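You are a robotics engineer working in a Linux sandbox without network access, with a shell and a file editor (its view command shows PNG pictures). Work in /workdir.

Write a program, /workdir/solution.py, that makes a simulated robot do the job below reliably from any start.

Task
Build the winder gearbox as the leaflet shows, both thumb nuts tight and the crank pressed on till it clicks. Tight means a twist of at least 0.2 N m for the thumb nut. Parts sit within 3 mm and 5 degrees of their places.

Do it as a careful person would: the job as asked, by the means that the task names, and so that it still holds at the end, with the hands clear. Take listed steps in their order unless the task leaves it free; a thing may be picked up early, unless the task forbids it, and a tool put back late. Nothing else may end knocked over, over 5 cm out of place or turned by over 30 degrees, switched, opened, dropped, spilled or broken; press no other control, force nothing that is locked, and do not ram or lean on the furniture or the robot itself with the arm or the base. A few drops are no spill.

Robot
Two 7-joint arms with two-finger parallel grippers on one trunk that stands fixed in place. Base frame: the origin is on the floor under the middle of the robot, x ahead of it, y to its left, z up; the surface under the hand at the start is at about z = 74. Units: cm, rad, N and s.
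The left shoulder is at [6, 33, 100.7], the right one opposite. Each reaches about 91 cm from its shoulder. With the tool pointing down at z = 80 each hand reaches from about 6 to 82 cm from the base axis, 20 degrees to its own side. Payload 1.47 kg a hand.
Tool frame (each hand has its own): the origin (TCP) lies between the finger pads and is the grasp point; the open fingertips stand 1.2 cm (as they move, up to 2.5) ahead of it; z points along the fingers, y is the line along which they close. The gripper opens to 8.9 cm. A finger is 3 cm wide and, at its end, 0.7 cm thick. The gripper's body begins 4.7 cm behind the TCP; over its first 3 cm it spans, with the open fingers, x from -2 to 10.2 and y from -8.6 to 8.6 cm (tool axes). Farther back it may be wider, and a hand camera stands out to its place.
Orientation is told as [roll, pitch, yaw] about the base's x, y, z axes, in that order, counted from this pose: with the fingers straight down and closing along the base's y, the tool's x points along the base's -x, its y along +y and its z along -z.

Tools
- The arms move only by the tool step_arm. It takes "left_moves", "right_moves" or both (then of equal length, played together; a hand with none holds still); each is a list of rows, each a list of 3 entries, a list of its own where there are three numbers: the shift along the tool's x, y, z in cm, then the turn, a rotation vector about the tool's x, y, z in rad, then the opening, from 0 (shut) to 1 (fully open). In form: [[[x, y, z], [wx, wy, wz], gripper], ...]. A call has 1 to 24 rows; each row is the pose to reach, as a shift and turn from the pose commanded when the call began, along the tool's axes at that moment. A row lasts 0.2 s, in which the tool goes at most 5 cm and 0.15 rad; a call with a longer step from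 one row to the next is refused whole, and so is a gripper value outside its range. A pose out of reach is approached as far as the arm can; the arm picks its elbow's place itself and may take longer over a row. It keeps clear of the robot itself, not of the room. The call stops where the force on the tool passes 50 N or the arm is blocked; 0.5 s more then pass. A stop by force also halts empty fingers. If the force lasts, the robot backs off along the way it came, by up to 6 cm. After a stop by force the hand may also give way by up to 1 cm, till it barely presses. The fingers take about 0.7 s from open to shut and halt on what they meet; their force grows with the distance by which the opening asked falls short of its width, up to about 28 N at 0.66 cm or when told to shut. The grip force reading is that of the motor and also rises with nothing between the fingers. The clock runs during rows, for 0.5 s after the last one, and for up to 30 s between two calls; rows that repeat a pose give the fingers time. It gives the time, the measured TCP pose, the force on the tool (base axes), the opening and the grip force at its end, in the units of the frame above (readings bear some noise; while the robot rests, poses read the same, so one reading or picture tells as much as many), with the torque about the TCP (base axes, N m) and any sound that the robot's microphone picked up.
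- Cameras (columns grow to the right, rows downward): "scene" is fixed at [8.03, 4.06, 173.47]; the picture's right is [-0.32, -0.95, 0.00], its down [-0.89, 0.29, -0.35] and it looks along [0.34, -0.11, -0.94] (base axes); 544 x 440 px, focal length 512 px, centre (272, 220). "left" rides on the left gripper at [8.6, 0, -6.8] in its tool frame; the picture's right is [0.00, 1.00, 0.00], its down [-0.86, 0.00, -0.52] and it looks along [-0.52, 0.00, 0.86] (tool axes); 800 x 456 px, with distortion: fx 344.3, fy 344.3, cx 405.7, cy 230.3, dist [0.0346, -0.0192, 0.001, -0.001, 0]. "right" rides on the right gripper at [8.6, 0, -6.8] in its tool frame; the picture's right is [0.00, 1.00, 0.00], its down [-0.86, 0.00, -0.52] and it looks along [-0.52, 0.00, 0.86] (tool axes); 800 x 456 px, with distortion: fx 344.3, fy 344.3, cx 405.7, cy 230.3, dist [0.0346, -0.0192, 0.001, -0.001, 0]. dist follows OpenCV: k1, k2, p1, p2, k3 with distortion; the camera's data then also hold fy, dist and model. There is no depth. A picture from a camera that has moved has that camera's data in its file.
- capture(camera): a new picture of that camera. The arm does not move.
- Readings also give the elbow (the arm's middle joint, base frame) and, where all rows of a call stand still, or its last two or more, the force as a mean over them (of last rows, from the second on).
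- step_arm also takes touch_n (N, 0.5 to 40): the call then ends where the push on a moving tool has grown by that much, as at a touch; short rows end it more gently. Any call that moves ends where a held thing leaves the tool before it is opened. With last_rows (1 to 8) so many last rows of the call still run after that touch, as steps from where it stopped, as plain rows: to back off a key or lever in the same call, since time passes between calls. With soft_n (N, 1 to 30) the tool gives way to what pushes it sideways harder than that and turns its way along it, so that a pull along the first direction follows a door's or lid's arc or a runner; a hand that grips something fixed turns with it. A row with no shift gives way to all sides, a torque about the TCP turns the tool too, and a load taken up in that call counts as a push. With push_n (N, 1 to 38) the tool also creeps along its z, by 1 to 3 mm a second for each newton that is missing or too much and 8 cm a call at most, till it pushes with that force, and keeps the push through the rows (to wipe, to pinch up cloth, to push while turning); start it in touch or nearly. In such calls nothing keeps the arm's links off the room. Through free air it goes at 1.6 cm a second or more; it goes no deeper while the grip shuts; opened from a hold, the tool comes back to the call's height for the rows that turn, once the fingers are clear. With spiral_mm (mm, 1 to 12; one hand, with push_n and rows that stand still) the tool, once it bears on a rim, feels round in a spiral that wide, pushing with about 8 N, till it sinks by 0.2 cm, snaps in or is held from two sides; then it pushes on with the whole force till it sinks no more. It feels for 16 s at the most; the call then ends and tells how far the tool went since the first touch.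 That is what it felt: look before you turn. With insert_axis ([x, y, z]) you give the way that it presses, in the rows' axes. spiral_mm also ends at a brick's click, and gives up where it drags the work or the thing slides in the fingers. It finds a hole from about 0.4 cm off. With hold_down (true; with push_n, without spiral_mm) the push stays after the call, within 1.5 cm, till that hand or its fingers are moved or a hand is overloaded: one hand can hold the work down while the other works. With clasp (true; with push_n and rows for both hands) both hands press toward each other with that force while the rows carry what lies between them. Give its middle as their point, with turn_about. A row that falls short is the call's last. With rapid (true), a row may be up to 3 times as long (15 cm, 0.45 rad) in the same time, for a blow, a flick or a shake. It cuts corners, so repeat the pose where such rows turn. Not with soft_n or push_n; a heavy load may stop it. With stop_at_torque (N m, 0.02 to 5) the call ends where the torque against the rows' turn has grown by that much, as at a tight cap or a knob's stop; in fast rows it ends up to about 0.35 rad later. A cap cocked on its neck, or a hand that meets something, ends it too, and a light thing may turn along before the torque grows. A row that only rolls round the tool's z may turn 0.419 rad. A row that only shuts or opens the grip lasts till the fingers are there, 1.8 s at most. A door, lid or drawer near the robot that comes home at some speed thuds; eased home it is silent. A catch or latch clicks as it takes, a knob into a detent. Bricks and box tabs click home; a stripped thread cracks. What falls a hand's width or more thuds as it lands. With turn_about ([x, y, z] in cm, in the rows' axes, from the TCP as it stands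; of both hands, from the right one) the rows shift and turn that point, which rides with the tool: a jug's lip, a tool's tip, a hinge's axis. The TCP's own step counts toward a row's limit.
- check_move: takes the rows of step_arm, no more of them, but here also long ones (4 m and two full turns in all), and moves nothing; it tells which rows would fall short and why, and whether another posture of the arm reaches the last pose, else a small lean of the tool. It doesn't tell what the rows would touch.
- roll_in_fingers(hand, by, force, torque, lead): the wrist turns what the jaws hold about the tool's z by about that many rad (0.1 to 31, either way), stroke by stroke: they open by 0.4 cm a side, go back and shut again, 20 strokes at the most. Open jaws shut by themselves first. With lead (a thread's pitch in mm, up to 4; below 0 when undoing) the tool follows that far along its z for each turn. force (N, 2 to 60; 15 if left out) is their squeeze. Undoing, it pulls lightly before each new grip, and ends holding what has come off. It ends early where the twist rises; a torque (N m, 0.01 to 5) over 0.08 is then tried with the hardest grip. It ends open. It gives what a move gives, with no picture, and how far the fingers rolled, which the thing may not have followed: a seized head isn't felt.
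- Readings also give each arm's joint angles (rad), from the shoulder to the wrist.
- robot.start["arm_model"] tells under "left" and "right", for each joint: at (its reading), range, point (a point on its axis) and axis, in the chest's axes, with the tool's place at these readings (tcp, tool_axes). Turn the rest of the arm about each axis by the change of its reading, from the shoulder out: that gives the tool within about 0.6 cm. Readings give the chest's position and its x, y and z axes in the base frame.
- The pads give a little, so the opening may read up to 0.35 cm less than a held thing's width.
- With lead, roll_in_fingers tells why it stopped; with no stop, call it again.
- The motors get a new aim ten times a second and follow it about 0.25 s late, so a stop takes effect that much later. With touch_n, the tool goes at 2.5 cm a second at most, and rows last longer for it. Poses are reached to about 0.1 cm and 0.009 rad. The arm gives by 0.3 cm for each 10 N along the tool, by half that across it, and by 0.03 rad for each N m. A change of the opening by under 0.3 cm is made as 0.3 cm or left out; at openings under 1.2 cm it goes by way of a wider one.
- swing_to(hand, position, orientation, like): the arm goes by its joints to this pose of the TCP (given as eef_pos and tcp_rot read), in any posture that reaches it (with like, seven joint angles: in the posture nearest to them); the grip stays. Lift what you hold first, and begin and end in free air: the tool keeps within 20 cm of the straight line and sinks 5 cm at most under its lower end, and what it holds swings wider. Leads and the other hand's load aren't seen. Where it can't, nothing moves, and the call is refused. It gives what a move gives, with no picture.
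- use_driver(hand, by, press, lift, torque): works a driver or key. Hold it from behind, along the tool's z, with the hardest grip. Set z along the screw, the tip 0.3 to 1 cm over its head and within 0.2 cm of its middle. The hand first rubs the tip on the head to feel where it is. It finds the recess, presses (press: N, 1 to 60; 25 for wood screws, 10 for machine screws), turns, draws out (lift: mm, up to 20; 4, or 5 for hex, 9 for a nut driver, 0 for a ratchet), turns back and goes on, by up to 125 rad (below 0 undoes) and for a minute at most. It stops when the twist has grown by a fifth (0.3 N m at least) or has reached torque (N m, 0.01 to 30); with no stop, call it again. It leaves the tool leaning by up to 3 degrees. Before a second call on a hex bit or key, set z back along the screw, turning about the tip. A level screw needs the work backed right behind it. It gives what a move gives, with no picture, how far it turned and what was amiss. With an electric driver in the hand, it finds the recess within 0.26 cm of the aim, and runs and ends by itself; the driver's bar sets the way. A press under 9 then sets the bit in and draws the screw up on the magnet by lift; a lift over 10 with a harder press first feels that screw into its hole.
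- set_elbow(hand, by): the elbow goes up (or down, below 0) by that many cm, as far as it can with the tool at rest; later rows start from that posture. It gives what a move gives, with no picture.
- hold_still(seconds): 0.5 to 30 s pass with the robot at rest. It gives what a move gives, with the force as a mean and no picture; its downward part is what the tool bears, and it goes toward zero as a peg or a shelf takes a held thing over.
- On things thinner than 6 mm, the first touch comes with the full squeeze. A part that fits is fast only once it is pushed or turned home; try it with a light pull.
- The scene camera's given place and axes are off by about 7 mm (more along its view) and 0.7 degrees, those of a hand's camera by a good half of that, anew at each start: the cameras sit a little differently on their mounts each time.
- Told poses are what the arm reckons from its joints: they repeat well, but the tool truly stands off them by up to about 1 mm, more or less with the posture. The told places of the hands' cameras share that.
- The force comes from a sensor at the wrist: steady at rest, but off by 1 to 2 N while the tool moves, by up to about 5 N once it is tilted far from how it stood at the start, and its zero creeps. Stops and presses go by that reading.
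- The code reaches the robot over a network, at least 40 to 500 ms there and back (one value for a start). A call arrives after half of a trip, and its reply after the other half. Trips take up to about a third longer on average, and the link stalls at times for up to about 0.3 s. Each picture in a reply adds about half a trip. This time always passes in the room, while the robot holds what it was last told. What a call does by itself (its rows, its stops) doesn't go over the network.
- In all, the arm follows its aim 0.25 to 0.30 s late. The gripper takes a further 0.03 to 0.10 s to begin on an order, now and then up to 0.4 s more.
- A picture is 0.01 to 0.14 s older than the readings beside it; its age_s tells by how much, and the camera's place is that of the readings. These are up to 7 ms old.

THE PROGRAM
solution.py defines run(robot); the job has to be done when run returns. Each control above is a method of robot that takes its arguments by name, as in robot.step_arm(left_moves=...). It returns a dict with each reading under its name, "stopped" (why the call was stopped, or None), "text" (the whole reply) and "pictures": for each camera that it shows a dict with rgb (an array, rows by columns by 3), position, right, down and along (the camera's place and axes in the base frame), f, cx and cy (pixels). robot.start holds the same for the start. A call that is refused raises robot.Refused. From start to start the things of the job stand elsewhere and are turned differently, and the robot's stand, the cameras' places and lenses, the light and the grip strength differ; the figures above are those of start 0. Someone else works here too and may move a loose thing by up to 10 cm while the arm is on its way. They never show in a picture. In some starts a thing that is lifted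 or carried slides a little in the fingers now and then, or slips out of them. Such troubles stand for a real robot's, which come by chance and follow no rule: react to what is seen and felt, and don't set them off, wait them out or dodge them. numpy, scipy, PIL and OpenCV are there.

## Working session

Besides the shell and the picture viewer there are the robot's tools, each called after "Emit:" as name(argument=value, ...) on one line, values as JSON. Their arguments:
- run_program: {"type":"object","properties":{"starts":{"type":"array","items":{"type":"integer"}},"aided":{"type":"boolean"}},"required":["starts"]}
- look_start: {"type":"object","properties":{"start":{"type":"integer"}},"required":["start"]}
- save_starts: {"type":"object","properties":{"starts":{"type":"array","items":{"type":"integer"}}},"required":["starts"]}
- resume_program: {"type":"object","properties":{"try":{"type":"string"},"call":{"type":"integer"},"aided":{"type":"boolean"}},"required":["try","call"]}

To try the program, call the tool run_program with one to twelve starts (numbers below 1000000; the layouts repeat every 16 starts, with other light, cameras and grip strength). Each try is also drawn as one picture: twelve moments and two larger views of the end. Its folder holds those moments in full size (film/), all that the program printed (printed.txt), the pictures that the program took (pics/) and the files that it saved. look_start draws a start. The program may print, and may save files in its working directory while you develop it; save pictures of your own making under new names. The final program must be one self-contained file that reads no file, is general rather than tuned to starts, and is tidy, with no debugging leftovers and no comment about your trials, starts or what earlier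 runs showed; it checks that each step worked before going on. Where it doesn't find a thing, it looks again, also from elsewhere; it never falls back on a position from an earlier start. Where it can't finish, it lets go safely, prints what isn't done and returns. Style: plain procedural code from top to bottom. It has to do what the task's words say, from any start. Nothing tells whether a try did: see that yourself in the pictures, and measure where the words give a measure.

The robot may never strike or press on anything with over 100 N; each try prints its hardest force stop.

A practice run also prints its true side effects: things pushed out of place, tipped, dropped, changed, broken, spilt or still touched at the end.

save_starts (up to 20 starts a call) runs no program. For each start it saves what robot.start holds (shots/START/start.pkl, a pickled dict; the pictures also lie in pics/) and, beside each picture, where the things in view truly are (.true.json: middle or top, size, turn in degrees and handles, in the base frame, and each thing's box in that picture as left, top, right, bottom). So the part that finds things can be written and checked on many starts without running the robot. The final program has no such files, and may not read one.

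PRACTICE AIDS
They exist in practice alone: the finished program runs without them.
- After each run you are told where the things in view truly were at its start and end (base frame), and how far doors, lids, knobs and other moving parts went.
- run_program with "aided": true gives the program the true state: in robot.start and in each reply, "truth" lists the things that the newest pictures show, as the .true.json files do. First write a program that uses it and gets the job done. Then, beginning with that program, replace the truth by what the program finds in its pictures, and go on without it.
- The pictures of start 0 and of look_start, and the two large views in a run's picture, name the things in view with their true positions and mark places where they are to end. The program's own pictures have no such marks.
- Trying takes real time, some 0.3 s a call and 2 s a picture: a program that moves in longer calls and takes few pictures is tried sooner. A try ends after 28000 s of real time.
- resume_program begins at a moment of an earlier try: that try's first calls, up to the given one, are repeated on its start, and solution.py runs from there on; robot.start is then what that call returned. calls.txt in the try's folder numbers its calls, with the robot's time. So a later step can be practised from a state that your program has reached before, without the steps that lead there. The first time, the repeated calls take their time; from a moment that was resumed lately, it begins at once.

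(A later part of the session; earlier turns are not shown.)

```bash
cd /workdir; cat src/50_moves.py src/55_survey.py
```

```text
# ---------------------------------------------------------------------------------------------
# Moving
# ---------------------------------------------------------------------------------------------

OPEN = 8.9
SWIVELS = {"left": (0.0, 0.2, -0.2, 0.4, -0.4), "right": (-0.1, -0.25, -0.4, -0.55, 0.1, 0.3)}
PARKED = {"left": frame((33, 40, 104), tool_axes(-np.pi / 2)), "right": frame((33, -33, 104), tool_axes(np.pi / 2))}


class Trouble(Exception):
    """A step did not work; another attempt may."""


class Refusal(Trouble):
    """The robot would not make a move."""


def call(control, hand, aim, /, **arguments):
    """Runs a control that moves one hand and keeps track of its commanded pose, which is known more
    finely than its joints read. Returns why the call stopped, if it did."""
    try:
        state["now"] = getattr(state["robot"], control)(**arguments)
    except state["robot"].Refused as refusal:
        raise Refusal(f"{control} was refused: {refusal}")
    stopped, before = state["now"]["stopped"], state["aim"][hand]
    state["heard"] += "".join(line for line in state["now"]["text"].splitlines() if line.startswith("heard"))
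    if stopped and "touch_n" in arguments:
        way = aim[:3, 3] - before[:3, 3]
        share = (tool(hand)[:3, 3] - before[:3, 3]) @ way / max(way @ way, 1e-6)
        aim = frame(before[:3, 3] + share * way, before[:3, :3] @ turn(share * rotvec_of(before[:3, :3].T @ aim[:3, :3])))
    elif "push_n" in arguments:
        aim = backed(aim, (aim[:3, 3] - tool(hand)[:3, 3]) @ aim[:3, 2])
    known = not stopped or "touch_n" in arguments
    state["aim"][hand] = aim if known and np.linalg.norm(aim[:3, 3] - tool(hand)[:3, 3]) < 0.8 else tool(hand)
    for holder in [h for h in state["held"] if opening(h) < 0.5]:
        part = state["held"].pop(holder)["part"]
        lose(part, tool(holder)[:3, 3])
        raise Trouble(f"the {part['kind']} has slipped out of the fingers")
    if stopped and "blocked" in stopped:
        raise Trouble(f"the {hand} arm was blocked")
    return stopped


def reading(hand, name):
    return np.array(state["now"][f"{hand}_{name}"], float)


def tool(hand):
    return frame(reading(hand, "eef_pos"), Rotation.from_euler("xyz", reading(hand, "tcp_rot")).as_matrix() @ FINGERS_DOWN)


def joints(hand):
    return reading(hand, "joint angles")


def opening(hand):
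    return float(reading(hand, "grip_width"))


def backed(T, by):
    return shifted(T, -by * T[:3, 2])


def play(hand, poses, **guards):
    """One row for each pose. Returns why it stopped, if it did."""
    now, then = gap_to_wall(hand, [joints(hand), follow(hand, joints(hand), poses[-1])[0][0]])
    if then < min(0.3, now - 0.2):
        raise Refusal(f"the {hand} arm would touch the wall")
    grip = float(np.clip((state["asked"][hand] + 0.05) / 8.95, 0, 1)) if state["asked"][hand] else 0.0
    steps = [inverse(state["aim"][hand]) @ T for T in poses]
    rows = [[T[:3, 3].tolist(), rotvec_of(T[:3, :3]).tolist(), grip] for T in steps]
    return call("step_arm", hand, poses[-1], **{hand + "_moves": rows}, **guards)


def rest(hand, rows=1, **guards):
    return play(hand, [state["aim"][hand]] * rows, **guards)


def set_fingers(hand, width):
    state["asked"][hand] = width
    rest(hand)


def glide(hand, goal, pace=3.0, **guards):
    """Goes straight to a pose, by about pace cm a row. Returns why it stopped, if it did."""
    start = state["aim"][hand]
    way = inverse(start) @ goal
    shift, twist = way[:3, 3], rotvec_of(way[:3, :3])
    count = int(np.clip(np.ceil(max(np.linalg.norm(shift) / pace, np.linalg.norm(twist) / 0.1)), 1, 24))
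    stopped = play(hand, [start @ frame(shift * k / count, turn(twist * k / count)) for k in range(1, count + 1)], **guards)
    if not stopped and np.linalg.norm((tool(hand) - goal)[:2, 3]) > 0.8:
        raise Trouble(f"the {hand} hand fell short of its goal")
    return stopped


def rise(hand, by):
    glide(hand, shifted(state["aim"][hand], UP * by), 2.0)


def pick_postures(room, hand, goals):
    """For each goal a posture that keeps the arm clear, and which goals have one."""
    goals = np.reshape(goals, (-1, 4, 4))
    postures, best = np.zeros((len(goals), 7)), np.full(len(goals), 0.8)
    wanted = np.linalg.norm(goals[:, :3, 3] - 17 * goals[:, :3, 2] - shoulder(hand), axis=1) < 78
    for swivel in SWIVELS[hand]:
        todo = np.flatnonzero(wanted & (best < 4.5))
        if len(todo):
            others, reached = postures_for(hand, goals[todo], swivel)
            clearance = arm_clearance(room, hand, others)
            better = reached & (clearance > best[todo] + 0.5)
            postures[todo[better]], best[todo[better]] = others[better], clearance[better]
    return postures, best > 1.0


def way_clear(room, hand, start, end, points, other, clearance):
    postures = np.linspace(start, end, 30)
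    tools = forward(hand, postures)[2]
    away = np.linalg.norm(tools[:, None, :3, 3] - tools[[0, -1], :3, 3], axis=2).min(1)
    return (arm_clearance(room, hand, postures, other).min() > clearance
            and tools_clear(room, tools[away > 0.7], points, 0.25).all()
            and tools_clear(room, tools[away > 4], points, 1.5, 1.5).all())


def plan_route(room, hand, start, end, points, other):
    """The postures to swing through, with the other arm in the posture given: the end alone, or one or two
    higher ones before it; none if there is no clear way."""
    clearance = min(1.0, arm_clearance(room, hand, [start, end], other).min() - 0.05)
    if way_clear(room, hand, start, end, points, other, clearance):
        return [end]
    seeds = np.repeat(np.linspace(start, end, 3), 3, 0)
    axes, _, tools = forward(hand, seeds)
    goals = [shifted(T, rise * (UP + 0.4 * unit(([40, 10 * SIDE[hand], 0] - T[:3, 3]) * [1, 1, 0])))
             for T, rise in zip(tools, (4, 10, 18) * 3)]
    stops = [start, end] + [np.array([0.45, 0.15, 0, 1.55, 0, 1.45, q[6]]) for q in (start, end)]
    for swivels in (axes[:, 3, 2], axes[:, 3, 2] + 0.3 * SIDE[hand]):
        postures, reached = solve(hand, goals, seeds, swivels)
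        stops += list(postures[reached])
    between = range(2, len(stops))
    routes = [(0, a, 1) for a in between] + [(0, a, b, 1) for a in between for b in between if a != b]
    legs = {}
    for route in sorted(routes, key=lambda r: (np.linalg.norm(np.diff([stops[k] for k in r], axis=0), axis=1) + 0.7).sum()):
        for a, b in zip(route, route[1:]):
            if (a, b) not in legs:
                legs[a, b] = way_clear(room, hand, stops[a], stops[b], points, other, clearance)
            if not legs[a, b]:
                break
        else:
            return [stops[k] for k in route[1:]]
    return []


def swing(hand, goal, posture, halvings=3):
    """Goes by the joints to a pose; by halves where the way is long or is refused."""
    start = joints(hand)
    if np.abs(posture - start).max() < 2.8:
        angles = Rotation.from_matrix(goal[:3, :3] @ FINGERS_DOWN).as_euler("xyz")
        try:
            stopped = call("swing_to", hand, goal, hand=hand, position=goal[:3, 3].tolist(), orientation=angles.tolist(),
                           like=posture.tolist())
        except Refusal:
            if halvings == 0:
                raise
        else:
            if stopped:
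                raise Trouble(f"the {hand} hand was stopped on its way")
            return
    middle = (start + posture) / 2
    swing(hand, forward(hand, middle)[2][0], middle, max(halvings - 1, 0))
    swing(hand, goal, posture, max(halvings - 1, 0))


def load_of(hand):
    """Points of what the hand holds, in the tool frame."""
    held = state["held"].get(hand)
    return apply(held["pose"], body_of(held["part"]["kind"])[::3]) if held else np.zeros((0, 3))


def travel(hand, goal, posture=None):
    """Swings the hand to a pose by a way that is clear."""
    room = room_without()
    if posture is None:
        postures, found = pick_postures(room, hand, goal)
        if not found[0]:
            raise Trouble(f"the {hand} hand cannot reach its goal")
        posture = postures[0]
    points = np.vstack([gripper_points(opening(hand)), load_of(hand)])
    route = plan_route(room, hand, joints(hand), posture, points, joints(OTHER[hand]))
    if not route:
        raise Trouble(f"the {hand} hand has no clear way")
    for posture, T in zip(route, list(forward(hand, route)[2][:-1]) + [goal]):
        swing(hand, T, posture)


def park(hand):
    if np.linalg.norm(tool(hand)[:3, 3] - PARKED[hand][:3, 3]) > 3:
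        travel(hand, PARKED[hand], state["parked"][hand])


def look(hand):
    """A picture by the hand's camera, whose told place also gives the tool's pose more finely than its reading."""
    picture = state["robot"].capture(camera=hand)["pictures"][hand]
    view = make_view(picture, state["correction"][hand], state["balance"][hand], tool(hand), opening(hand))
    state["mounts"][hand].append(inverse(tool(hand)) @ view["told"])
    view["tool"] = view["told"] @ inverse(mean_pose(state["mounts"][hand]))
    return view
# ---------------------------------------------------------------------------------------------
# Looking over the table
# ---------------------------------------------------------------------------------------------

COUNTS = {"plate": 1, "double gear": 1, "crank gear": 1, "crank": 1, "spool pinion": 1,
          "bearing": 6, "thumb nut": 2, "spacer": 2}
LEAST_SCORES = {"bearing": 0.48, "thumb nut": 0.62, "spacer": 0.65}
LOOKOUTS = {"right": [(48, -33, np.pi / 2), (33, -12, -0.1), (35, -15, -np.pi / 2), (58, -15, -np.pi / 2)],
            "left": [(42, 42, -np.pi / 2), (62, 30, -np.pi / 2), (33, 12, 0.1), (42, 8, np.pi / 2)]}
CLOSER_LOOKS = [(66, -33), (40, -38), (33, -15), (60, -10), (82, -35), (35, 15), (55, 12), (45, 35), (68, 25), (82, 18)]


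def tour(hand):
    """Pictures of the table from high up."""
    views = []
    park(OTHER[hand])
    for x, y, yaw in LOOKOUTS[hand]:
        travel(hand, frame((x, y, 104), tool_axes(yaw)))
        views.append(look(hand))
    return views


def look_around(hand, point, count, distance=13.0, spread=0.0):
    """Pictures of a point from poses that are as unlike one another as the arm can manage."""
    outward = cross(unit((point - shoulder(hand)) * [1, 1, 0]), UP)
    leans = [0 * UP] + [turn(UP * way) @ outward * size for size in (0.35, 0.65) for way in (0, 1.2, -1.2)]
    goals = np.array([frame(point, tool_axes(yaw, lean)) @ frame((0, aside, -distance - 8 * np.linalg.norm(lean)))
                      for lean in leans for yaw in np.pi / 2 + np.arange(8) * np.pi / 4 for aside in (-spread, spread)])
    room = room_without()
    goals = goals[tools_clear(room, goals, gripper_points(opening(hand)), 2.0, 10.0)]
    postures, found = pick_postures(room, hand, goals)
    goals, postures, chosen, views = goals[found], postures[found], [0], []
    if len(goals) == 0:
        return views
    while len(chosen) < min(count, len(goals)):
        likeness = np.einsum("nij,mij->nm", goals[:, :3, :3], goals[chosen, :3, :3]).max(1)
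        likeness += 0.02 * (-1) ** len(chosen) * np.einsum("ni,ni->n", goals[:, :3, 1], goals[:, :3, 3] - point)
        chosen.append(np.argmin(likeness + 4 * goals[:, 2, 2] * (len(chosen) == 1)))
    park(OTHER[hand])
    for k in sorted(chosen, key=lambda k: postures[k, 6] * np.sign(-joints(hand)[6])):
        travel(hand, goals[k], postures[k])
        views.append(look(hand))
    return views


def map_room(views):
    """Where the table is bare and where the wall runs. Large things at the back are leaflets that lean back."""
    ground = np.stack([MAP_X, MAP_Y, np.full(MAP_SIZE, TABLE_Z)], -1)
    bare = np.zeros(MAP_SIZE, np.uint8)
    for view in views:
        pixels = project(view, ground)
        bare |= (in_picture(view, pixels) & ((ground - view["pose"][:3, 3]) @ view["pose"][:3, 2] > 1)
                 & (sample(widened(hidden_mask(view), 2.0), pixels) == 0)
                 & (sample(cv2.blur(colour_map(view, "green"), (3, 3)), pixels) > 0.6))
    _, labels, stats, _ = cv2.connectedComponentsWithStats(cv2.morphologyEx(bare, cv2.MORPH_OPEN, np.ones((5, 5))))
    bare = labels == 1 + np.argmax(stats[1:, cv2.CC_STAT_AREA])
    edge = np.percentile(MAP_Y[0, bare[bare.sum(1) > 80].argmax(1)], 30)
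    front = np.percentile(MAP_X[bare[:, bare.sum(0) > 40].argmax(0), 0], 30)
    table = (MAP_Y > edge) & (MAP_X > front)
    covered = (table & ~bare & (MAP_X > front + 33)).astype(np.uint8)
    sheets, wide = [cv2.morphologyEx(covered, cv2.MORPH_OPEN, np.ones((size, size))) for size in (57, 13)]
    for _ in range(20):
        sheets = cv2.dilate(sheets, np.ones((3, 3))) & wide
    behind = np.cumsum(np.maximum.accumulate(sheets, 0), 0) * MAP_CELL
    tall = np.where(behind > 0, TABLE_Z + np.minimum(1.0 + 1.6 * behind, 28), 0).astype(np.float32)
    state.update(wall=edge - 1.5, bare=bare, table=table, tall=tall)


def on_base(places):
    return (np.abs(apply(inverse(state["base"]), places))[..., :2] < [11.3, 4.8]).all(-1)


def may_be_at(kind, guesses):
    """Those of the poses in which a loose part not yet known may be."""
    middles = guesses[:, :3] @ np.append(inner_points(kind).mean(0), 1)
    free = state["table"][cells(middles)] & (state["tall"][cells(middles)] == 0) & (np.abs(middles[:, :2]) < [96, 64]).all(1)
    for part in state["parts"]:
        if part["pose"] is not None and part["kind"] != "plate":
            least = 0.7 if part["placed"] and part["kind"] != kind else 1.5
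            free &= np.linalg.norm(middles - middle_of(part["kind"], part["pose"]), axis=1) > least
    return guesses[free]


def lost_parts():
    held = [h["part"] for h in state["held"].values()]
    return [p for p in state["parts"] if p["pose"] is None and not any(p is h for h in held)]


def loose_parts(kind):
    return [p for p in state["parts"] if p["kind"] == kind and p["pose"] is not None and not p["placed"]]


def candidates(views, kind, count, strays):
    """Where the views show a part of this kind on the table and, with strays, on or against other things."""
    known = [(p["pose"], BULK[p["kind"]]) for p in state["parts"] if p["placed"]] + [(state["base"], [SOLE, BLOCK] + STUDS)]
    masked = [dict(view, maps=dict(view["maps"], fingers=hidden_mask(view, known))) for view in views]
    guesses = may_be_at(kind, table_guesses(masked, kind))
    found = best_fits(masked, kind, guesses[~on_base(guesses[:, :3, 3])], count + 6)
    if strays:
        found += [(score - 0.06, T) for score, T in best_fits(views, kind, may_be_at(kind, stray_guesses(views, kind)), 4)]
    if strays and kind == "spacer":
        found += [(score - 0.13, T) for score, T in best_fits(views, kind, may_be_at(kind, spacer_guesses(views, state["base"])), 3)]
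    denials = [place for denied, place in state["denied"] if denied == kind]
    found = [(score - 0.08 * sum(np.linalg.norm(middle_of(kind, T) - place) < 1.5 for place in denials), T) for score, T in found]
    return sorted(found, key=lambda fit: -fit[0])


def list_parts(views, strays=False):
    """Gives a pose to each lost part that the views show."""
    for kind in COUNTS:
        missing = [p for p in lost_parts() if p["kind"] == kind]
        if missing and views:
            for score, T in candidates(views, kind, len(missing), strays):
                if missing and score > LEAST_SCORES.get(kind, 0.55) and len(may_be_at(kind, T[None])):
                    missing.pop(0)["pose"] = T


def map_clutter():
    """All else that covers the table is taken to be low things, which the fingers should avoid."""
    other = (state["table"] & ~state["bare"]).astype(np.uint8)
    shapes = [apply(p["pose"], body_of(p["kind"])) for p in state["parts"] if p["pose"] is not None]
    for points in shapes + [apply(state["base"], SOLE)]:
        other[widened(footprint(points), 1.0) > 0] = 0
    state["clutter"] = cv2.morphologyEx(other, cv2.MORPH_OPEN, np.ones((5, 5))) * np.float32(TABLE_Z + 2.1)


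def look_closer(wanting):
    for x, y in CLOSER_LOOKS:
        if wanting():
            list_parts(look_around("left" if y > 0 else "right", np.array([x, y, TABLE_Z]), 3, 20.0), strays=True)


def survey():
    views = {hand: tour(hand) for hand in ("right", "left")}
    for hand in HANDS:
        gains = colour_balance(views[hand])
        state["balance"][hand] *= gains
        for view in views[hand]:
            view["rgb"] *= np.float32(gains)
    map_room(views["left"] + views["right"])
    bases = [T for T in map(spot_base, views["left"] + views["right"]) if T is not None]
    for hand, x, y in [("left", 48, 5), ("right", 48, -15), ("right", 66, -15), ("right", 35, -15), ("left", 62, 15)]:
        if not bases:
            bases = [T for T in map(spot_base, look_around(hand, np.array([x, y, TABLE_Z]), 2, 22)) if T is not None]
    if not bases:
        raise Trouble("the base is not to be seen")
    state["base"] = bases[0]
    for hand in HANDS:
        for distance in (14, 17, 21):
            views[hand] += look_around(hand, apply(state["base"], [0, DOT_SIDE / 2, BLOCK_TOP]), 4, distance, 6.0)
            found = calibrate(views[hand])
            if found:
                break
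        else:
            raise Trouble(f"the {hand} camera does not find the base")
        state["correction"][hand], state["base by"][hand] = found
        for view in views[hand]:
            view.update(pose=view["told"] @ state["correction"][hand], maps={})
    state["base"] = state["base by"]["right"]
    map_room(views["left"] + views["right"])
    list_parts(views["left"] + views["right"])
    list_parts(views["left"] + views["right"], strays=True)
    look_closer(lost_parts)
    map_clutter()


def lose(part, place):
    part.update({"pose": None, "last seen": place, "searches": 0})


def deny(part):
    """Gives up a part's supposed pose, and trusts a later sighting of it in the same place less."""
    place = middle_of(part["kind"], part["pose"])
    state["denied"].append((part["kind"], place))
    lose(part, place)


def review(view):
    """Forgets the places of loose parts that this view shows to be bare table."""
    for part in state["parts"]:
        if part["pose"] is not None and not part["placed"]:
            points = apply(part["pose"], inner_points(part["kind"]))
            pixels, depth = project(view, points), (points - view["pose"][:3, 3]) @ view["pose"][:3, 2]
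            if depth.min() > 3 and (in_picture(view, pixels) * sample(colour_map(view, "green"), pixels[None])[0]).mean() > 0.6:
                lose(part, points.mean(0))


def search(kind):
    """Looks for lost parts where they were last seen and, if none of this kind is at hand, all over the table."""
    for part in lost_parts():
        if "last seen" in part and (part["searches"] == 0 or part["kind"] == kind):
            point, views = np.append(part["last seen"][:2], TABLE_Z), []
            hands = sorted(HANDS, key=lambda h: np.linalg.norm(point - shoulder(h)))
            part["searches"] += 1
            for hand, distance in zip(hands + hands[:1], np.roll([19.0, 23.0, 13.0], part["searches"] - 1)):
                if part["pose"] is None:
                    views += look_around(hand, point, 3, distance)
                    list_parts(views, strays=True)
    if not loose_parts(kind):
        views = tour("right") + tour("left")
        for view in views:
            review(view)
        list_parts(views, strays=True)
        look_closer(lambda: not loose_parts(kind))


def begin(robot):
    nothing = np.zeros(MAP_SIZE, np.float32)
    state.update({"robot": robot, "now": robot.start, "tall": nothing, "clutter": nothing, "base by": {}, "held": {}, "heard": "",
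                  "parts": [{"kind": kind, "pose": None, "placed": False, "tried": [], "presses": 0}
                            for kind in COUNTS for _ in range(COUNTS[kind])],
                  "denied": [], "asked": dict.fromkeys(HANDS, OPEN), "balance": dict.fromkeys(HANDS, 1.0),
                  "correction": dict.fromkeys(HANDS, np.eye(4)), "mounts": {hand: [] for hand in HANDS}})
    load_arms(robot.start)
    state["aim"] = {hand: tool(hand) for hand in HANDS}
    state["parked"] = {hand: postures_for(hand, PARKED[hand], SWIVELS[hand][0])[0][0] for hand in HANDS}
    balls, radii = arm_balls("right", joints("right"))
    state["wall"] = min(-50.0, (balls[0, :, 1] - radii).min() - 0.5, tool("right")[1, 3] - 12)
```

```bash
cd /workdir; cat src/60_fetching.py
```

```text
# ---------------------------------------------------------------------------------------------
# Taking a part, and getting it upright into a hand that can fit it
# ---------------------------------------------------------------------------------------------

# From above: the part's width between the fingers, and the fingertips' height over its underside.
TOP_GRIPS = {"bearing": (2.6, 0.24), "thumb nut": (2.7, 0.3), "spacer": (1.6, 2.0), "spool pinion": (1.4, 3.2),
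             "double gear": (0.97, 4.7), "crank gear": (0.97, 4.9), "plate": (4.4, 0.15), "crank": (2.0, 0.5)}
# A part that lies: the point between the fingers, its width there, and whether they close along its axis.
# But for the discs, the first grip of each leaves room for the other hand to take it from above.
SIDE_GRIPS = {"spacer": [((0, 0, 0.2), 1.6, False), ((0, 0, 2.0), 1.6, False), ((0, 0, 3.8), 1.6, False), ((0, 0, 2.0), 4.0, True)],
              "spool pinion": [((0, 0, 1.1), 2.7, False), ((0, 0, 3.9), 1.4, False)],
              "double gear": [((0, 0, 1.7), 5.15, False)], "crank gear": [((0, 0, 2.95), 5.15, False)],
              "crank": [((4.2, 0, 3.9), 1.46, False), ((0, 0, 0.99), 1.98, True), ((4.2, 0, 2.92), 3.36, True),
                        ((0, 0, -0.4), 2.0, False)],
              "bearing": [((0, 0, 0.4), 2.6, False)], "thumb nut": [((0, 0, 0.6), 2.7, False)], "plate": []}
PLAY, RELEASE, HOVER, MEETING_BACK, CARRY_Z, ABOVE_ALL = 1.3, 0.8, 11.0, 10.0, TABLE_Z + 8.5, 10.4
# What follows a grip and what that detour costs, and the cost of a grip that was tried in vain.
SEQUELS, TRIED = {"fit": 0, "hand over": 0, "put down": 12}, 14


def top_grip(kind, spin, pitch=0.0):
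    """The tool's pose in the part's frame: turned by spin about its axis, and pitched about the closing line."""
    width, tips = TOP_GRIPS[kind]
    aside = np.clip(2.6 * pitch, -0.9, 0.9) if kind in DISCS else 0.5 * (kind == "crank")
    dip = (1.5 - abs(aside)) * np.sin(abs(pitch))
    rise = tips + 0.5 * dip if kind in GEARS else max(tips, 0.15 + dip)
    return frame(rise * UP, tool_axes(spin) @ turn([0, pitch, 0])) @ frame((aside, 0, -fingertip(width)))


def make_grip(tool_pose, width, point, sequel, lays=(np.eye(3),), sideways=False, spare=0.55):
    """A way to hold a part: the tool's pose, the part's width and its point between the fingers, what may follow
    at best, how the part may be turned when it is set down, and how far above the point the pads still find hold."""
    return {"tool": tool_pose, "width": width, "point": point, "sequel": sequel, "lays": lays, "sideways": sideways,
            "spare": spare, "play": PLAY}


def top_grips(kind, T):
    """Grips along a part's axis. Only a plain one, and on the crank only one turn of it, serves to fit the part."""
    width, tips = TOP_GRIPS[kind]
    spins = (0, np.pi) if kind in ("plate", "crank") else np.arange(24) * np.pi / 12
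    spots = (0, 3.5, -3.5, 7, -7) if kind == "plate" else (0,)
    return [make_grip(T @ frame((x, 0, 0)) @ top_grip(kind, spin, pitch), width, (x, 0, tips),
                      "put down" if x or pitch or (spin and kind == "crank") else "fit")
            for x, spin, pitch in itertools.product(spots, spins, (0, 0.15, -0.15, 0.3, -0.3, 0.45, -0.45, 0.6, -0.6, 0.8, -0.8))]


def side_grips(kind, T):
    """Grips on a part that lies. A disc that stands on edge is to be set down aslant, so that it falls flat."""
    floor, grips = max(apply(T, body_of(kind))[:, 2].min(), TABLE_Z), []
    lays = [turn(0.7 * unit(cross(T[:3, 2], UP))) @ T[:3, :3]] if kind in DISCS else [settled(kind, T)[:3, :3], T[:3, :3]]
    slants = [(0, 0)] + [(way * p, way * a) for p, a in ((0.25, 0), (0.5, 0), (0.5, 0.9), (0.75, 0.9)) for way in (1, -1)]
    for number, (point, width, endwise) in enumerate(SIDE_GRIPS[kind]):
        middle, spare = apply(T, point), 0.5 * endwise
        for (pitch, aside), half_turns in itertools.product(slants, (0, 1)):
            axes = tool_axes(heading(T[:3, 2]) + np.pi * (half_turns + endwise / 2)) @ turn([0, pitch, 0])
            depth = (middle[2] - floor - 0.2 - (1.5 - abs(aside)) * abs(np.sin(pitch))) / np.cos(pitch)
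            sequel = "put down" if number or aside or kind in DISCS or axes[:, 2] @ T[:3, 2] < -0.1 else "hand over"
            grips += [make_grip(frame(middle, axes) @ frame((aside, 0, d - fingertip(width))), width, point, sequel, lays, True, spare)
                      for d in (min(depth, 1.1), 0.36 - spare) if depth > 0.35 - spare]
    return grips


def tipping_grips(kind, T):
    """Grips on a disc that lies upside down, from which it can be stood on edge."""
    width = TOP_GRIPS[kind][0]
    tools = [backed(frame(T[:3, 3], tool_axes(k * np.pi / 12) @ turn([0, -0.45, 0])), fingertip(width) - 0.45) for k in range(24)]
    return [make_grip(pose, width, (0, 0, 0), "put down", [turn(1.45 * pose[:3, 1]) @ T[:3, :3]], spare=0) for pose in tools]


def tight_grips(kind, T, grips):
    """Variants for a part that lies close to other things: off its middle, shallower, and with less play."""
    variants = []
    for grip, aside, higher in itertools.product(grips, (0, 0.5, -0.5, 0.95, -0.95), (0, 0.2)):
        pose = shifted(grip["tool"], aside * level(heading(grip["tool"][:3, 0])) + higher * UP)
        x, _, z = apply(inverse(pose), apply(T, grip["point"]) + grip["spare"] * UP)
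        if abs(x) < 1.2 and fingertip(grip["width"]) - z > 0.28:
            variants.append(dict(grip, tool=pose, play=0.6, sequel="put down"))
    return variants


def reachable(room, hand, goals, widths, margin, back=HOVER):
    """Which goals the hand can go to along its fingers, and for those the posture at the beginning of that way."""
    good = np.ones(len(goals), bool)
    for width, by in [(w, 0) for w in widths] + [(widths[-1], back * k / 3) for k in (1, 2, 3)]:
        good[good] = tools_clear(room, goals[good] @ frame((0, 0, -by)), gripper_points(width), margin, 0.05)
    postures = np.zeros((len(goals), 7))
    if good.any():
        low, found = pick_postures(room, hand, goals[good])
        good[good], low = found, low[found]
    if good.any():
        postures[good], reached = follow(hand, low, goals[good] @ frame((0, 0, -back)))
        good[good] = reached & (arm_clearance(room, hand, postures[good]) > 1.0)
    return good, postures


def fitting_poses(hand, kind, place):
    """The tool's poses with a part, held from above, in its place (base frame), and postures above them."""
    spins = {"crank": [0.0], "thumb nut": np.arange(12) * np.pi / 6}.get(kind, [0.0, np.pi])
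    goals = np.array([state["base by"][hand] @ frame(place) @ top_grip(kind, spin) for spin in spins])
    room = {0: np.maximum(state["tall"], state["clutter"])}
    good, postures = reachable(room, hand, goals, [OPEN / 2], 0.5, ABOVE_ALL - place[2])
    if kind == "thumb nut":
        good = np.all([np.roll(good, k) for k in range(6)], 0) & (SIDE[hand] * postures[:, 6] > -0.35)
    return goals[good], postures[good]


def grip_options(part, fitters):
    """The grips that are in reach and clear, each with its hand and posture, the best first.
    Grips like those already tried in vain come late."""
    kind, T, options = part["kind"], part["pose"], {}
    grips = (top_grips if T[2, 2] > 0.45 else tipping_grips if kind in DISCS and T[2, 2] < -0.9 else side_grips)(kind, T)
    grips = [grip for grip in grips if grip["tool"][2, 2] < -0.55]
    for doubt, (clutter, margin, tight) in enumerate([(True, 1.25, False), (True, 0.5, False), (False, 0.5, False),
                                                      (False, 0.25, False), (True, 0.25, True), (False, 0.25, True)]):
        if any(option["detour"] < (TRIED if tight else 1) for option in options.values()):
            break
        room, choices = room_without(part, clutter=clutter), tight_grips(kind, T, grips) if tight else grips
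        for hand, width in itertools.product(HANDS, {choice["width"] for choice in choices}):
            numbers = np.array([k for k, choice in enumerate(choices) if choice["width"] == width])
            good, postures = reachable(room, hand, np.array([choices[k]["tool"] for k in numbers]),
                                       [width, width + choices[0]["play"]], margin)
            for k, posture in zip(numbers[good], postures[good]):
                goal, sequel, point = choices[k]["tool"], choices[k]["sequel"], apply(T, choices[k]["point"])
                if (OTHER[hand] if sequel == "hand over" else hand) not in fitters:
                    sequel = "put down"
                detour = SEQUELS[sequel] + sum(TRIED + 2 * (other == hand) for other, place, closing in part["tried"]
                                               if np.linalg.norm(place - point) < 1 and abs(closing @ goal[:3, 1]) > 0.9)
                tips = goal[:3, 3] + fingertip(width) * goal[:3, 2]
                cost = (detour + 2.0 * doubt + 5 * np.arccos(min(1, -goal[2, 2])) + 0.5 * abs(abs(posture[6]) - 1.5)
                        + 3 * (tips - point)[2] * (choices[k]["sideways"] or tight) + abs((tips - point) @ goal[:3, 0]) * tight
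                        + 0.25 * np.abs(posture - joints(hand)).max() + 0.04 * np.linalg.norm(goal[:3, 3] - shoulder(hand)))
                options.setdefault((hand, k, tight), dict(choices[k], hand=hand, posture=posture, sequel=sequel, cost=cost, detour=detour))
    return sorted(options.values(), key=lambda option: option["cost"])


def carried_along(kind, grip, old, new):
    """The tool's pose for a grip that was planned on a part at pose old, with the part at pose new."""
    if grip["sideways"]:
        change = turn(UP * wrap(heading(new[:3, 2]) - heading(old[:3, 2])))
    elif kind in ("plate", "crank"):
        change = new[:3, :3] @ old[:3, :3].T
    else:
        change = turn_between(old[:3, 2], new[:3, 2])
    was, is_now = apply(old, grip["point"]), apply(new, grip["point"])
    return shifted(turned(grip["tool"], change, was), is_now - was)


def check_place(part, views):
    """Makes sure that a loose part is where it was, and measures its pose anew."""
    kind = part["kind"]
    T, share = refine(views, kind, part["pose"], 0.4)
    found = share > 0.5 and refine(views[-1:], kind, T, 0.05)[1] > 0.45
    if not found:
        deny(part)
    review(views[-1])
    if not found:
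        raise Trouble(f"the {kind} is not where it was")
    part["pose"] = T


def grasp(hand, part, T, grip, sure):
    """Shuts the fingers on a part at pose T and notes how it sits in them."""
    kind, width = part["kind"], grip["width"]
    set_fingers(hand, 0)
    found = opening(hand)
    if not -0.45 < found - width < 0.25:
        set_fingers(hand, min(OPEN, max(found, width) + grip["play"]))
        raise Trouble(f"the fingers met {found:.1f} cm where the {kind} has {width:.1f}")
    pose = inverse(mean_pose([state["aim"][hand], tool(hand)])) @ T
    point, endwise = apply(pose, grip["point"]), abs(pose[1, 2]) > 0.7
    pose = turned(pose, turn_between(pose[:3, 2], unit(pose[:3, 2] * ([0, 1, 0] if endwise else [1, 0, 1]))), point)
    if kind == "plate":
        pose = turned(pose, turn_between(pose[:3, 0], unit(pose[:3, 0] * [1, 0, 1])), point)
    state["held"][hand] = dict(grip, part=part, pose=shifted(pose, [0, -point[1], 0]), width=found, sure=sure, tries=0)
    part.update(pose=None, tried=[], presses=0)


def lift_clear(hand):
    """Raises what the hand holds above all that may stand on the table."""
    lowest = apply(state["aim"][hand], load_of(hand))[:, 2].min()
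    if lowest < CARRY_Z:
        rise(hand, CARRY_Z - lowest)


def pick_up(part, grip):
    kind, planned, hand = part["kind"], part["pose"], grip["hand"]
    part["tried"].append((hand, apply(planned, grip["point"]), grip["tool"][:3, 1]))
    park(OTHER[hand])
    set_fingers(hand, grip["width"] + grip["play"])
    travel(hand, backed(grip["tool"], HOVER), grip["posture"])
    views = [look(hand)]
    check_place(part, views)
    near = min(fingertip(grip["width"]) - apply(inverse(grip["tool"]) @ planned, body_of(kind))[:, 2].min() + 1.5, HOVER - 2)
    if glide(hand, backed(carried_along(kind, grip, planned, part["pose"]), near)):
        raise Trouble(f"the hand was stopped above the {kind}")
    views.append(look(hand))
    check_place(part, views)
    T = part["pose"]
    goal = carried_along(kind, grip, planned, T)
    glide(hand, backed(goal, near - 1.0))
    if glide(hand, goal, 0.25, touch_n=3.5):
        raise Trouble(f"the fingers met something at the {kind}")
    grasp(hand, part, T, grip, rests_flat(kind, T) and not grip["sideways"])
    lift_clear(hand)


def fit_in_view(view, kind, T, doubt, reaches, pivot, blockers=()):
    """Fits a part with the doubts along the tool's axes."""
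    return fit_part([view], kind, T, doubt, reaches, view["tool"][:3, :3], pivot, blockers)


def see_held(hand, view):
    """Measures how the part sits in the fingers: as it was taken, unless the picture clearly shows otherwise."""
    held = state["held"][hand]
    kind, guess = held["part"]["kind"], view["tool"] @ held["pose"]
    pivot = apply(guess, held["point"])
    spin = 0.1 if kind in TEETH or kind == "crank" else 0.002
    twists = (spin, 0.03) if held["sideways"] else (0.002, spin)
    T, share = fit_in_view(view, kind, guess, (0.2, 0.1, 0.003, twists[0], 0.001, twists[1]), (5, 3, 2), pivot)
    loose = (0.5, 0.1, 0.5, twists[0], 0.15, twists[1])
    slid, fits = fit_in_view(view, kind, guess, loose, (14, 9, 5, 3, 2), pivot)
    rolls = (0, 0.3, -0.3, 0.6, -0.6) if kind == "crank" else (0,)
    for down, pitch, rolled in itertools.product((0, 0.4, 0.9), (0, 0.15, -0.15, 0.35, -0.35), rolls):
        if max(share, fits) < 0.7:
            start = shifted(turned(guess, turn(view["tool"][:3, 1] * pitch) @ turn(guess[:3, 2] * rolled), pivot), -down * UP)
            slid, fits = max((slid, fits), fit_in_view(view, kind, start, loose, (7, 4, 2, 2), pivot), key=lambda fit: fit[1])
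    moved = np.linalg.norm(apply(slid @ inverse(T), pivot) - pivot) > 0.3 or angle_between(slid[:3, 2], T[:3, 2]) > 0.06
    if fits > share + (-0.03 if fits > 0.7 and (moved or not held["sure"]) else 0.12):
        T, share = slid, fits
    if share < 0.4:
        raise Trouble(f"the {kind} does not sit in the fingers as it should")
    held["pose"] = inverse(view["tool"]) @ T


def lower(hand, z, pace=0.12, force=4):
    """Goes straight down to a height of the TCP, or till it touches. Returns how far it is still above."""
    glide(hand, shifted(state["aim"][hand], UP * (z - state["aim"][hand][2, 3])), pace, touch_n=force)
    return tool(hand)[2, 3] - z


def let_go(hand, T, by=PLAY):
    held = state["held"].pop(hand)
    held["part"]["pose"] = T
    set_fingers(hand, min(OPEN, opening(hand) + by))
    return held["part"]


def goal_for(hand, target, nominal):
    """The tool's pose that puts the held part at the target, with the tool turned much as in nominal."""
    held = state["held"][hand]
    axes = turn_between(nominal[:3, :3] @ held["pose"][:3, 2], target[:3, 2]) @ nominal[:3, :3]
    if held["part"]["kind"] in ("plate", "crank"):
        off = np.arcsin(cross(axes @ held["pose"][:3, 0], target[:3, 0]) @ target[:3, 2])
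        axes = turn(target[:3, 2] * off * np.sign(axes @ held["pose"][:3, 0] @ target[:3, 0])) @ axes
    return frame(target[:3, 3] - axes @ held["pose"][:3, 3], axes)


def free_spots(radius):
    """Places on the bare table with so much room around them, the handiest for both arms first."""
    free = (state["bare"] & (room_without()[0] == 0)).astype(np.uint8)
    room = cv2.distanceTransform(free, cv2.DIST_L2, 5)[::12, ::12] * MAP_CELL
    spots = np.stack([MAP_X, MAP_Y, np.full(MAP_SIZE, TABLE_Z)], -1)[::12, ::12][room > radius]
    cost = np.linalg.norm(spots - [42, 0, TABLE_Z], axis=1) - 3 * np.minimum(room[room > radius] - radius, 3)
    return spots[np.argsort(cost)]


def places_to_put(hand, fitters):
    """Free places for the held part, as (the detour that taking it from there would mean, its pose, the tool's pose
    and the posture before it)."""
    held, room, offers = state["held"][hand], room_without(), []
    for axes in held["lays"]:
        body = body_of(held["part"]["kind"]) @ axes.T
        middle = np.append((body.min(0) + body.max(0))[:2] / 2, body[:, 2].min())
        fingers = apply(frame(-middle, axes) @ inverse(held["pose"]), gripper_points(held["width"]))
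        middle[2] += min(0.0, fingers[:, 2].min() - 0.12)
        rests = np.array([frame(axes=turn(UP * spin)) @ frame(-middle, axes) for spin in np.arange(12) * np.pi / 6])
        for spot in free_spots(min(np.linalg.norm((body - middle)[:, :2], axis=1).max() + 2.0, 6.0))[:60]:
            targets = frame(spot) @ rests
            goals = targets @ inverse(held["pose"])
            good, postures = reachable(room, hand, goals, [held["width"] + PLAY], 0.5)
            good &= tools_clear(room, goals, load_of(hand), 1.0, -0.1)
            if good.any():
                k = np.argmin(np.abs(postures - joints(hand)).max(1) + 99 * ~good)
                options = grip_options(dict(held["part"], pose=settled(held["part"]["kind"], targets[k])), fitters)
                offers.append((options[0]["detour"] if options else 99, targets[k], goals[k], postures[k]))
                if offers[-1][0] == 0 or not fitters or len(offers) == 12:
                    return offers
    return offers


def put_down(hand, fitters):
    """Sets the held part on a free place from which it can be taken better."""
    held, offers = state["held"][hand], places_to_put(hand, fitters)
    part, kind = held["part"], held["part"]["kind"]
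    if not offers:
        raise Trouble(f"there is no free place for the {kind}")
    _, target, goal, posture = min(offers, key=lambda offer: offer[0])
    travel(hand, backed(goal, HOVER), posture)
    glide(hand, shifted(goal, 3 * UP))
    try:
        see_held(hand, look(hand))
    except Trouble:
        held["sure"] = False
    goal = goal_for(hand, target, goal)
    glide(hand, shifted(goal, 2 * UP))
    lower(hand, goal[2, 3] + 0.5, 0.3, 3)
    lower(hand, goal[2, 3] - 0.8, 0.07, 2)
    rest = settled(kind, target)
    let_go(hand, rest)
    if angle_between(rest[:3, 2], target[:3, 2]) > 0.3:
        lose(part, target[:3, 3])
    glide(hand, backed(state["aim"][hand], 2.5), 0.6)
    glide(hand, backed(state["aim"][hand], HOVER - 2.5))


def meetings(giver):
    """Ways in which the other hand can take the held part along its axis, as (the giver's pose and posture,
    the taker's pose and its posture before it), the best first."""
    held, taker = state["held"][giver], OTHER[giver]
    kind = held["part"]["kind"]
    width, room, found = TOP_GRIPS[kind][0], room_without(), []
    grips = []
    for spin in [0.0] if kind == "crank" else heading(held["pose"][1, :2]) + np.pi / 2 + np.arange(4) * np.pi / 2:
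        for grip in [backed(top_grip(kind, spin), by) for by in (0, 0.2, 0.4, 0.6)]:
            if min(gap_to_gripper(apply(held["pose"] @ backed(grip, by), gripper_points(width + wide)), held["width"] + more)
                   for by in (0, 1.5) for wide, more in ((PLAY, 0), (0, RELEASE))) > 0.15:
                grips.append(grip)
                break
    along = -held["pose"][:3, 2]
    middle, across = unit(UP + along), unit(along - UP)
    inner = np.array([middle, across, cross(middle, across)])
    poses = []
    for way, tip in [(w, t) for w in (0, 0.5, -0.5) for t in (0, 0.3, -0.3)]:
        side = level(SIDE[giver] * np.pi / 2 + way)
        outer = turn(tip * cross(UP, side)) @ np.array([-UP, side, cross(-UP, side)]).T
        poses += [frame((x, y, z), outer @ inner) for x in (34, 42, 50) for y in (-10, 0, 10) for z in (85, 89, 94)]
    poses = np.array(poses)
    poses = poses[tools_clear(room, poses, np.vstack([gripper_points(held["width"] + PLAY), load_of(giver)]), 1.5, 2.0)]
    postures, good = pick_postures(room, giver, poses)
    poses, postures = poses[good], postures[good]
    for grip in grips:
        goals = poses @ held["pose"] @ grip
        good, before = reachable(room, taker, goals, [width + PLAY], 1.5, MEETING_BACK)
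        good &= arm_clearance(room, taker, before, postures) > 0.5
        for k in np.flatnonzero(good):
            cost = (0.25 * poses[k, 2, 3] + np.abs(postures[k, 4:]).sum() / 3 + np.abs(before[k, 4:]).sum() / 3
                    + 3 * (heights_at(room, poses[k, :3, 3], 3.0) > 0))
            found.append((cost, poses[k], postures[k], goals[k], before[k]))
    return [meeting[1:] for meeting in sorted(found, key=lambda meeting: meeting[0])]


def hand_over(giver, fitters):
    """Gives a part that is held sideways to the other hand, which takes it along its axis."""
    held, taker = state["held"][giver], OTHER[giver]
    part, kind = held["part"], held["part"]["kind"]
    width, tips = TOP_GRIPS[kind]
    see_held(giver, look(giver))
    options = meetings(giver)
    for pose, posture, goal, before in options[(held["tries"] - 1) * len(options) // 3:][:8]:
        if plan_route(room_without(), taker, state["parked"][taker], before, gripper_points(width + PLAY), posture):
            break
    else:
        raise Trouble(f"the hands cannot meet over the {kind}")
    grip = make_grip(goal, width, tips * UP, "fit" if taker in fitters else "put down")
    planned = pose @ held["pose"]
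    park(taker)
    set_fingers(taker, width + PLAY)
    travel(giver, pose, posture)
    see_held(giver, look(giver))
    T = pose @ held["pose"]
    goal = carried_along(kind, grip, planned, T)
    travel(taker, backed(goal, MEETING_BACK), before)
    glide(taker, backed(goal, height_of(kind) - tips + 1.5))
    fingers = [(pose, box_corners(gripper_boxes(held["width"])[:11]))]
    T, share = fit_in_view(look(taker), kind, T, (0.3, 0.3, 0.1, 0.02, 0.02, 0.1 if kind in TEETH else 0.03),
                           (8, 4, 2, 2), apply(T, grip["point"]), fingers)
    if share < 0.4:
        raise Trouble(f"the {taker} camera does not find the {kind} in the other hand")
    goal = carried_along(kind, grip, planned, T)
    glide(taker, backed(goal, height_of(kind) - tips + 0.6))
    if glide(taker, goal, 0.2, touch_n=3.5) and np.linalg.norm(tool(taker)[:3, 3] - goal[:3, 3]) > 0.3:
        raise Trouble(f"the fingers met something at the {kind}")
    grasp(taker, part, T, grip, False)
    let_go(giver, None, RELEASE)
    glide(giver, backed(state["aim"][giver], 9), 1.0)
    park(giver)


def take_one(kind, fitters):
    """Picks up a loose part of this kind: one that has strayed onto the base, else the handiest."""
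    offers = []
    for part in sorted(loose_parts(kind), key=lambda p: np.linalg.norm(p["pose"][:3, 3] - state["base"][:3, 3])):
        offers += [(grip["detour"] - 30 * on_base(middle_of(kind, part["pose"])), part, grip) for grip in grip_options(part, fitters)[:1]]
        if offers and offers[-1][0] <= 0:
            break
    if not offers:
        for part in loose_parts(kind):
            deny(part)
        raise Trouble(f"no {kind} is to be had")
    pick_up(*min(offers, key=lambda offer: offer[0])[1:])


def fetch(kind, fitters):
    """Gets a part of this kind upright into one of the hands that can fit it, and returns that hand."""
    for _ in range(5):
        if not state["held"]:
            search(kind)
            take_one(kind, fitters)
        (hand, held), = state["held"].items()
        held["tries"] += 1
        if held["sequel"] == "fit" and held["tries"] <= 3:
            return hand
        if held["sequel"] == "hand over" and held["tries"] <= 2:
            hand_over(hand, fitters)
        else:
            put_down(hand, fitters)
    raise Trouble(f"the {kind} could not be got upright into a hand")
```

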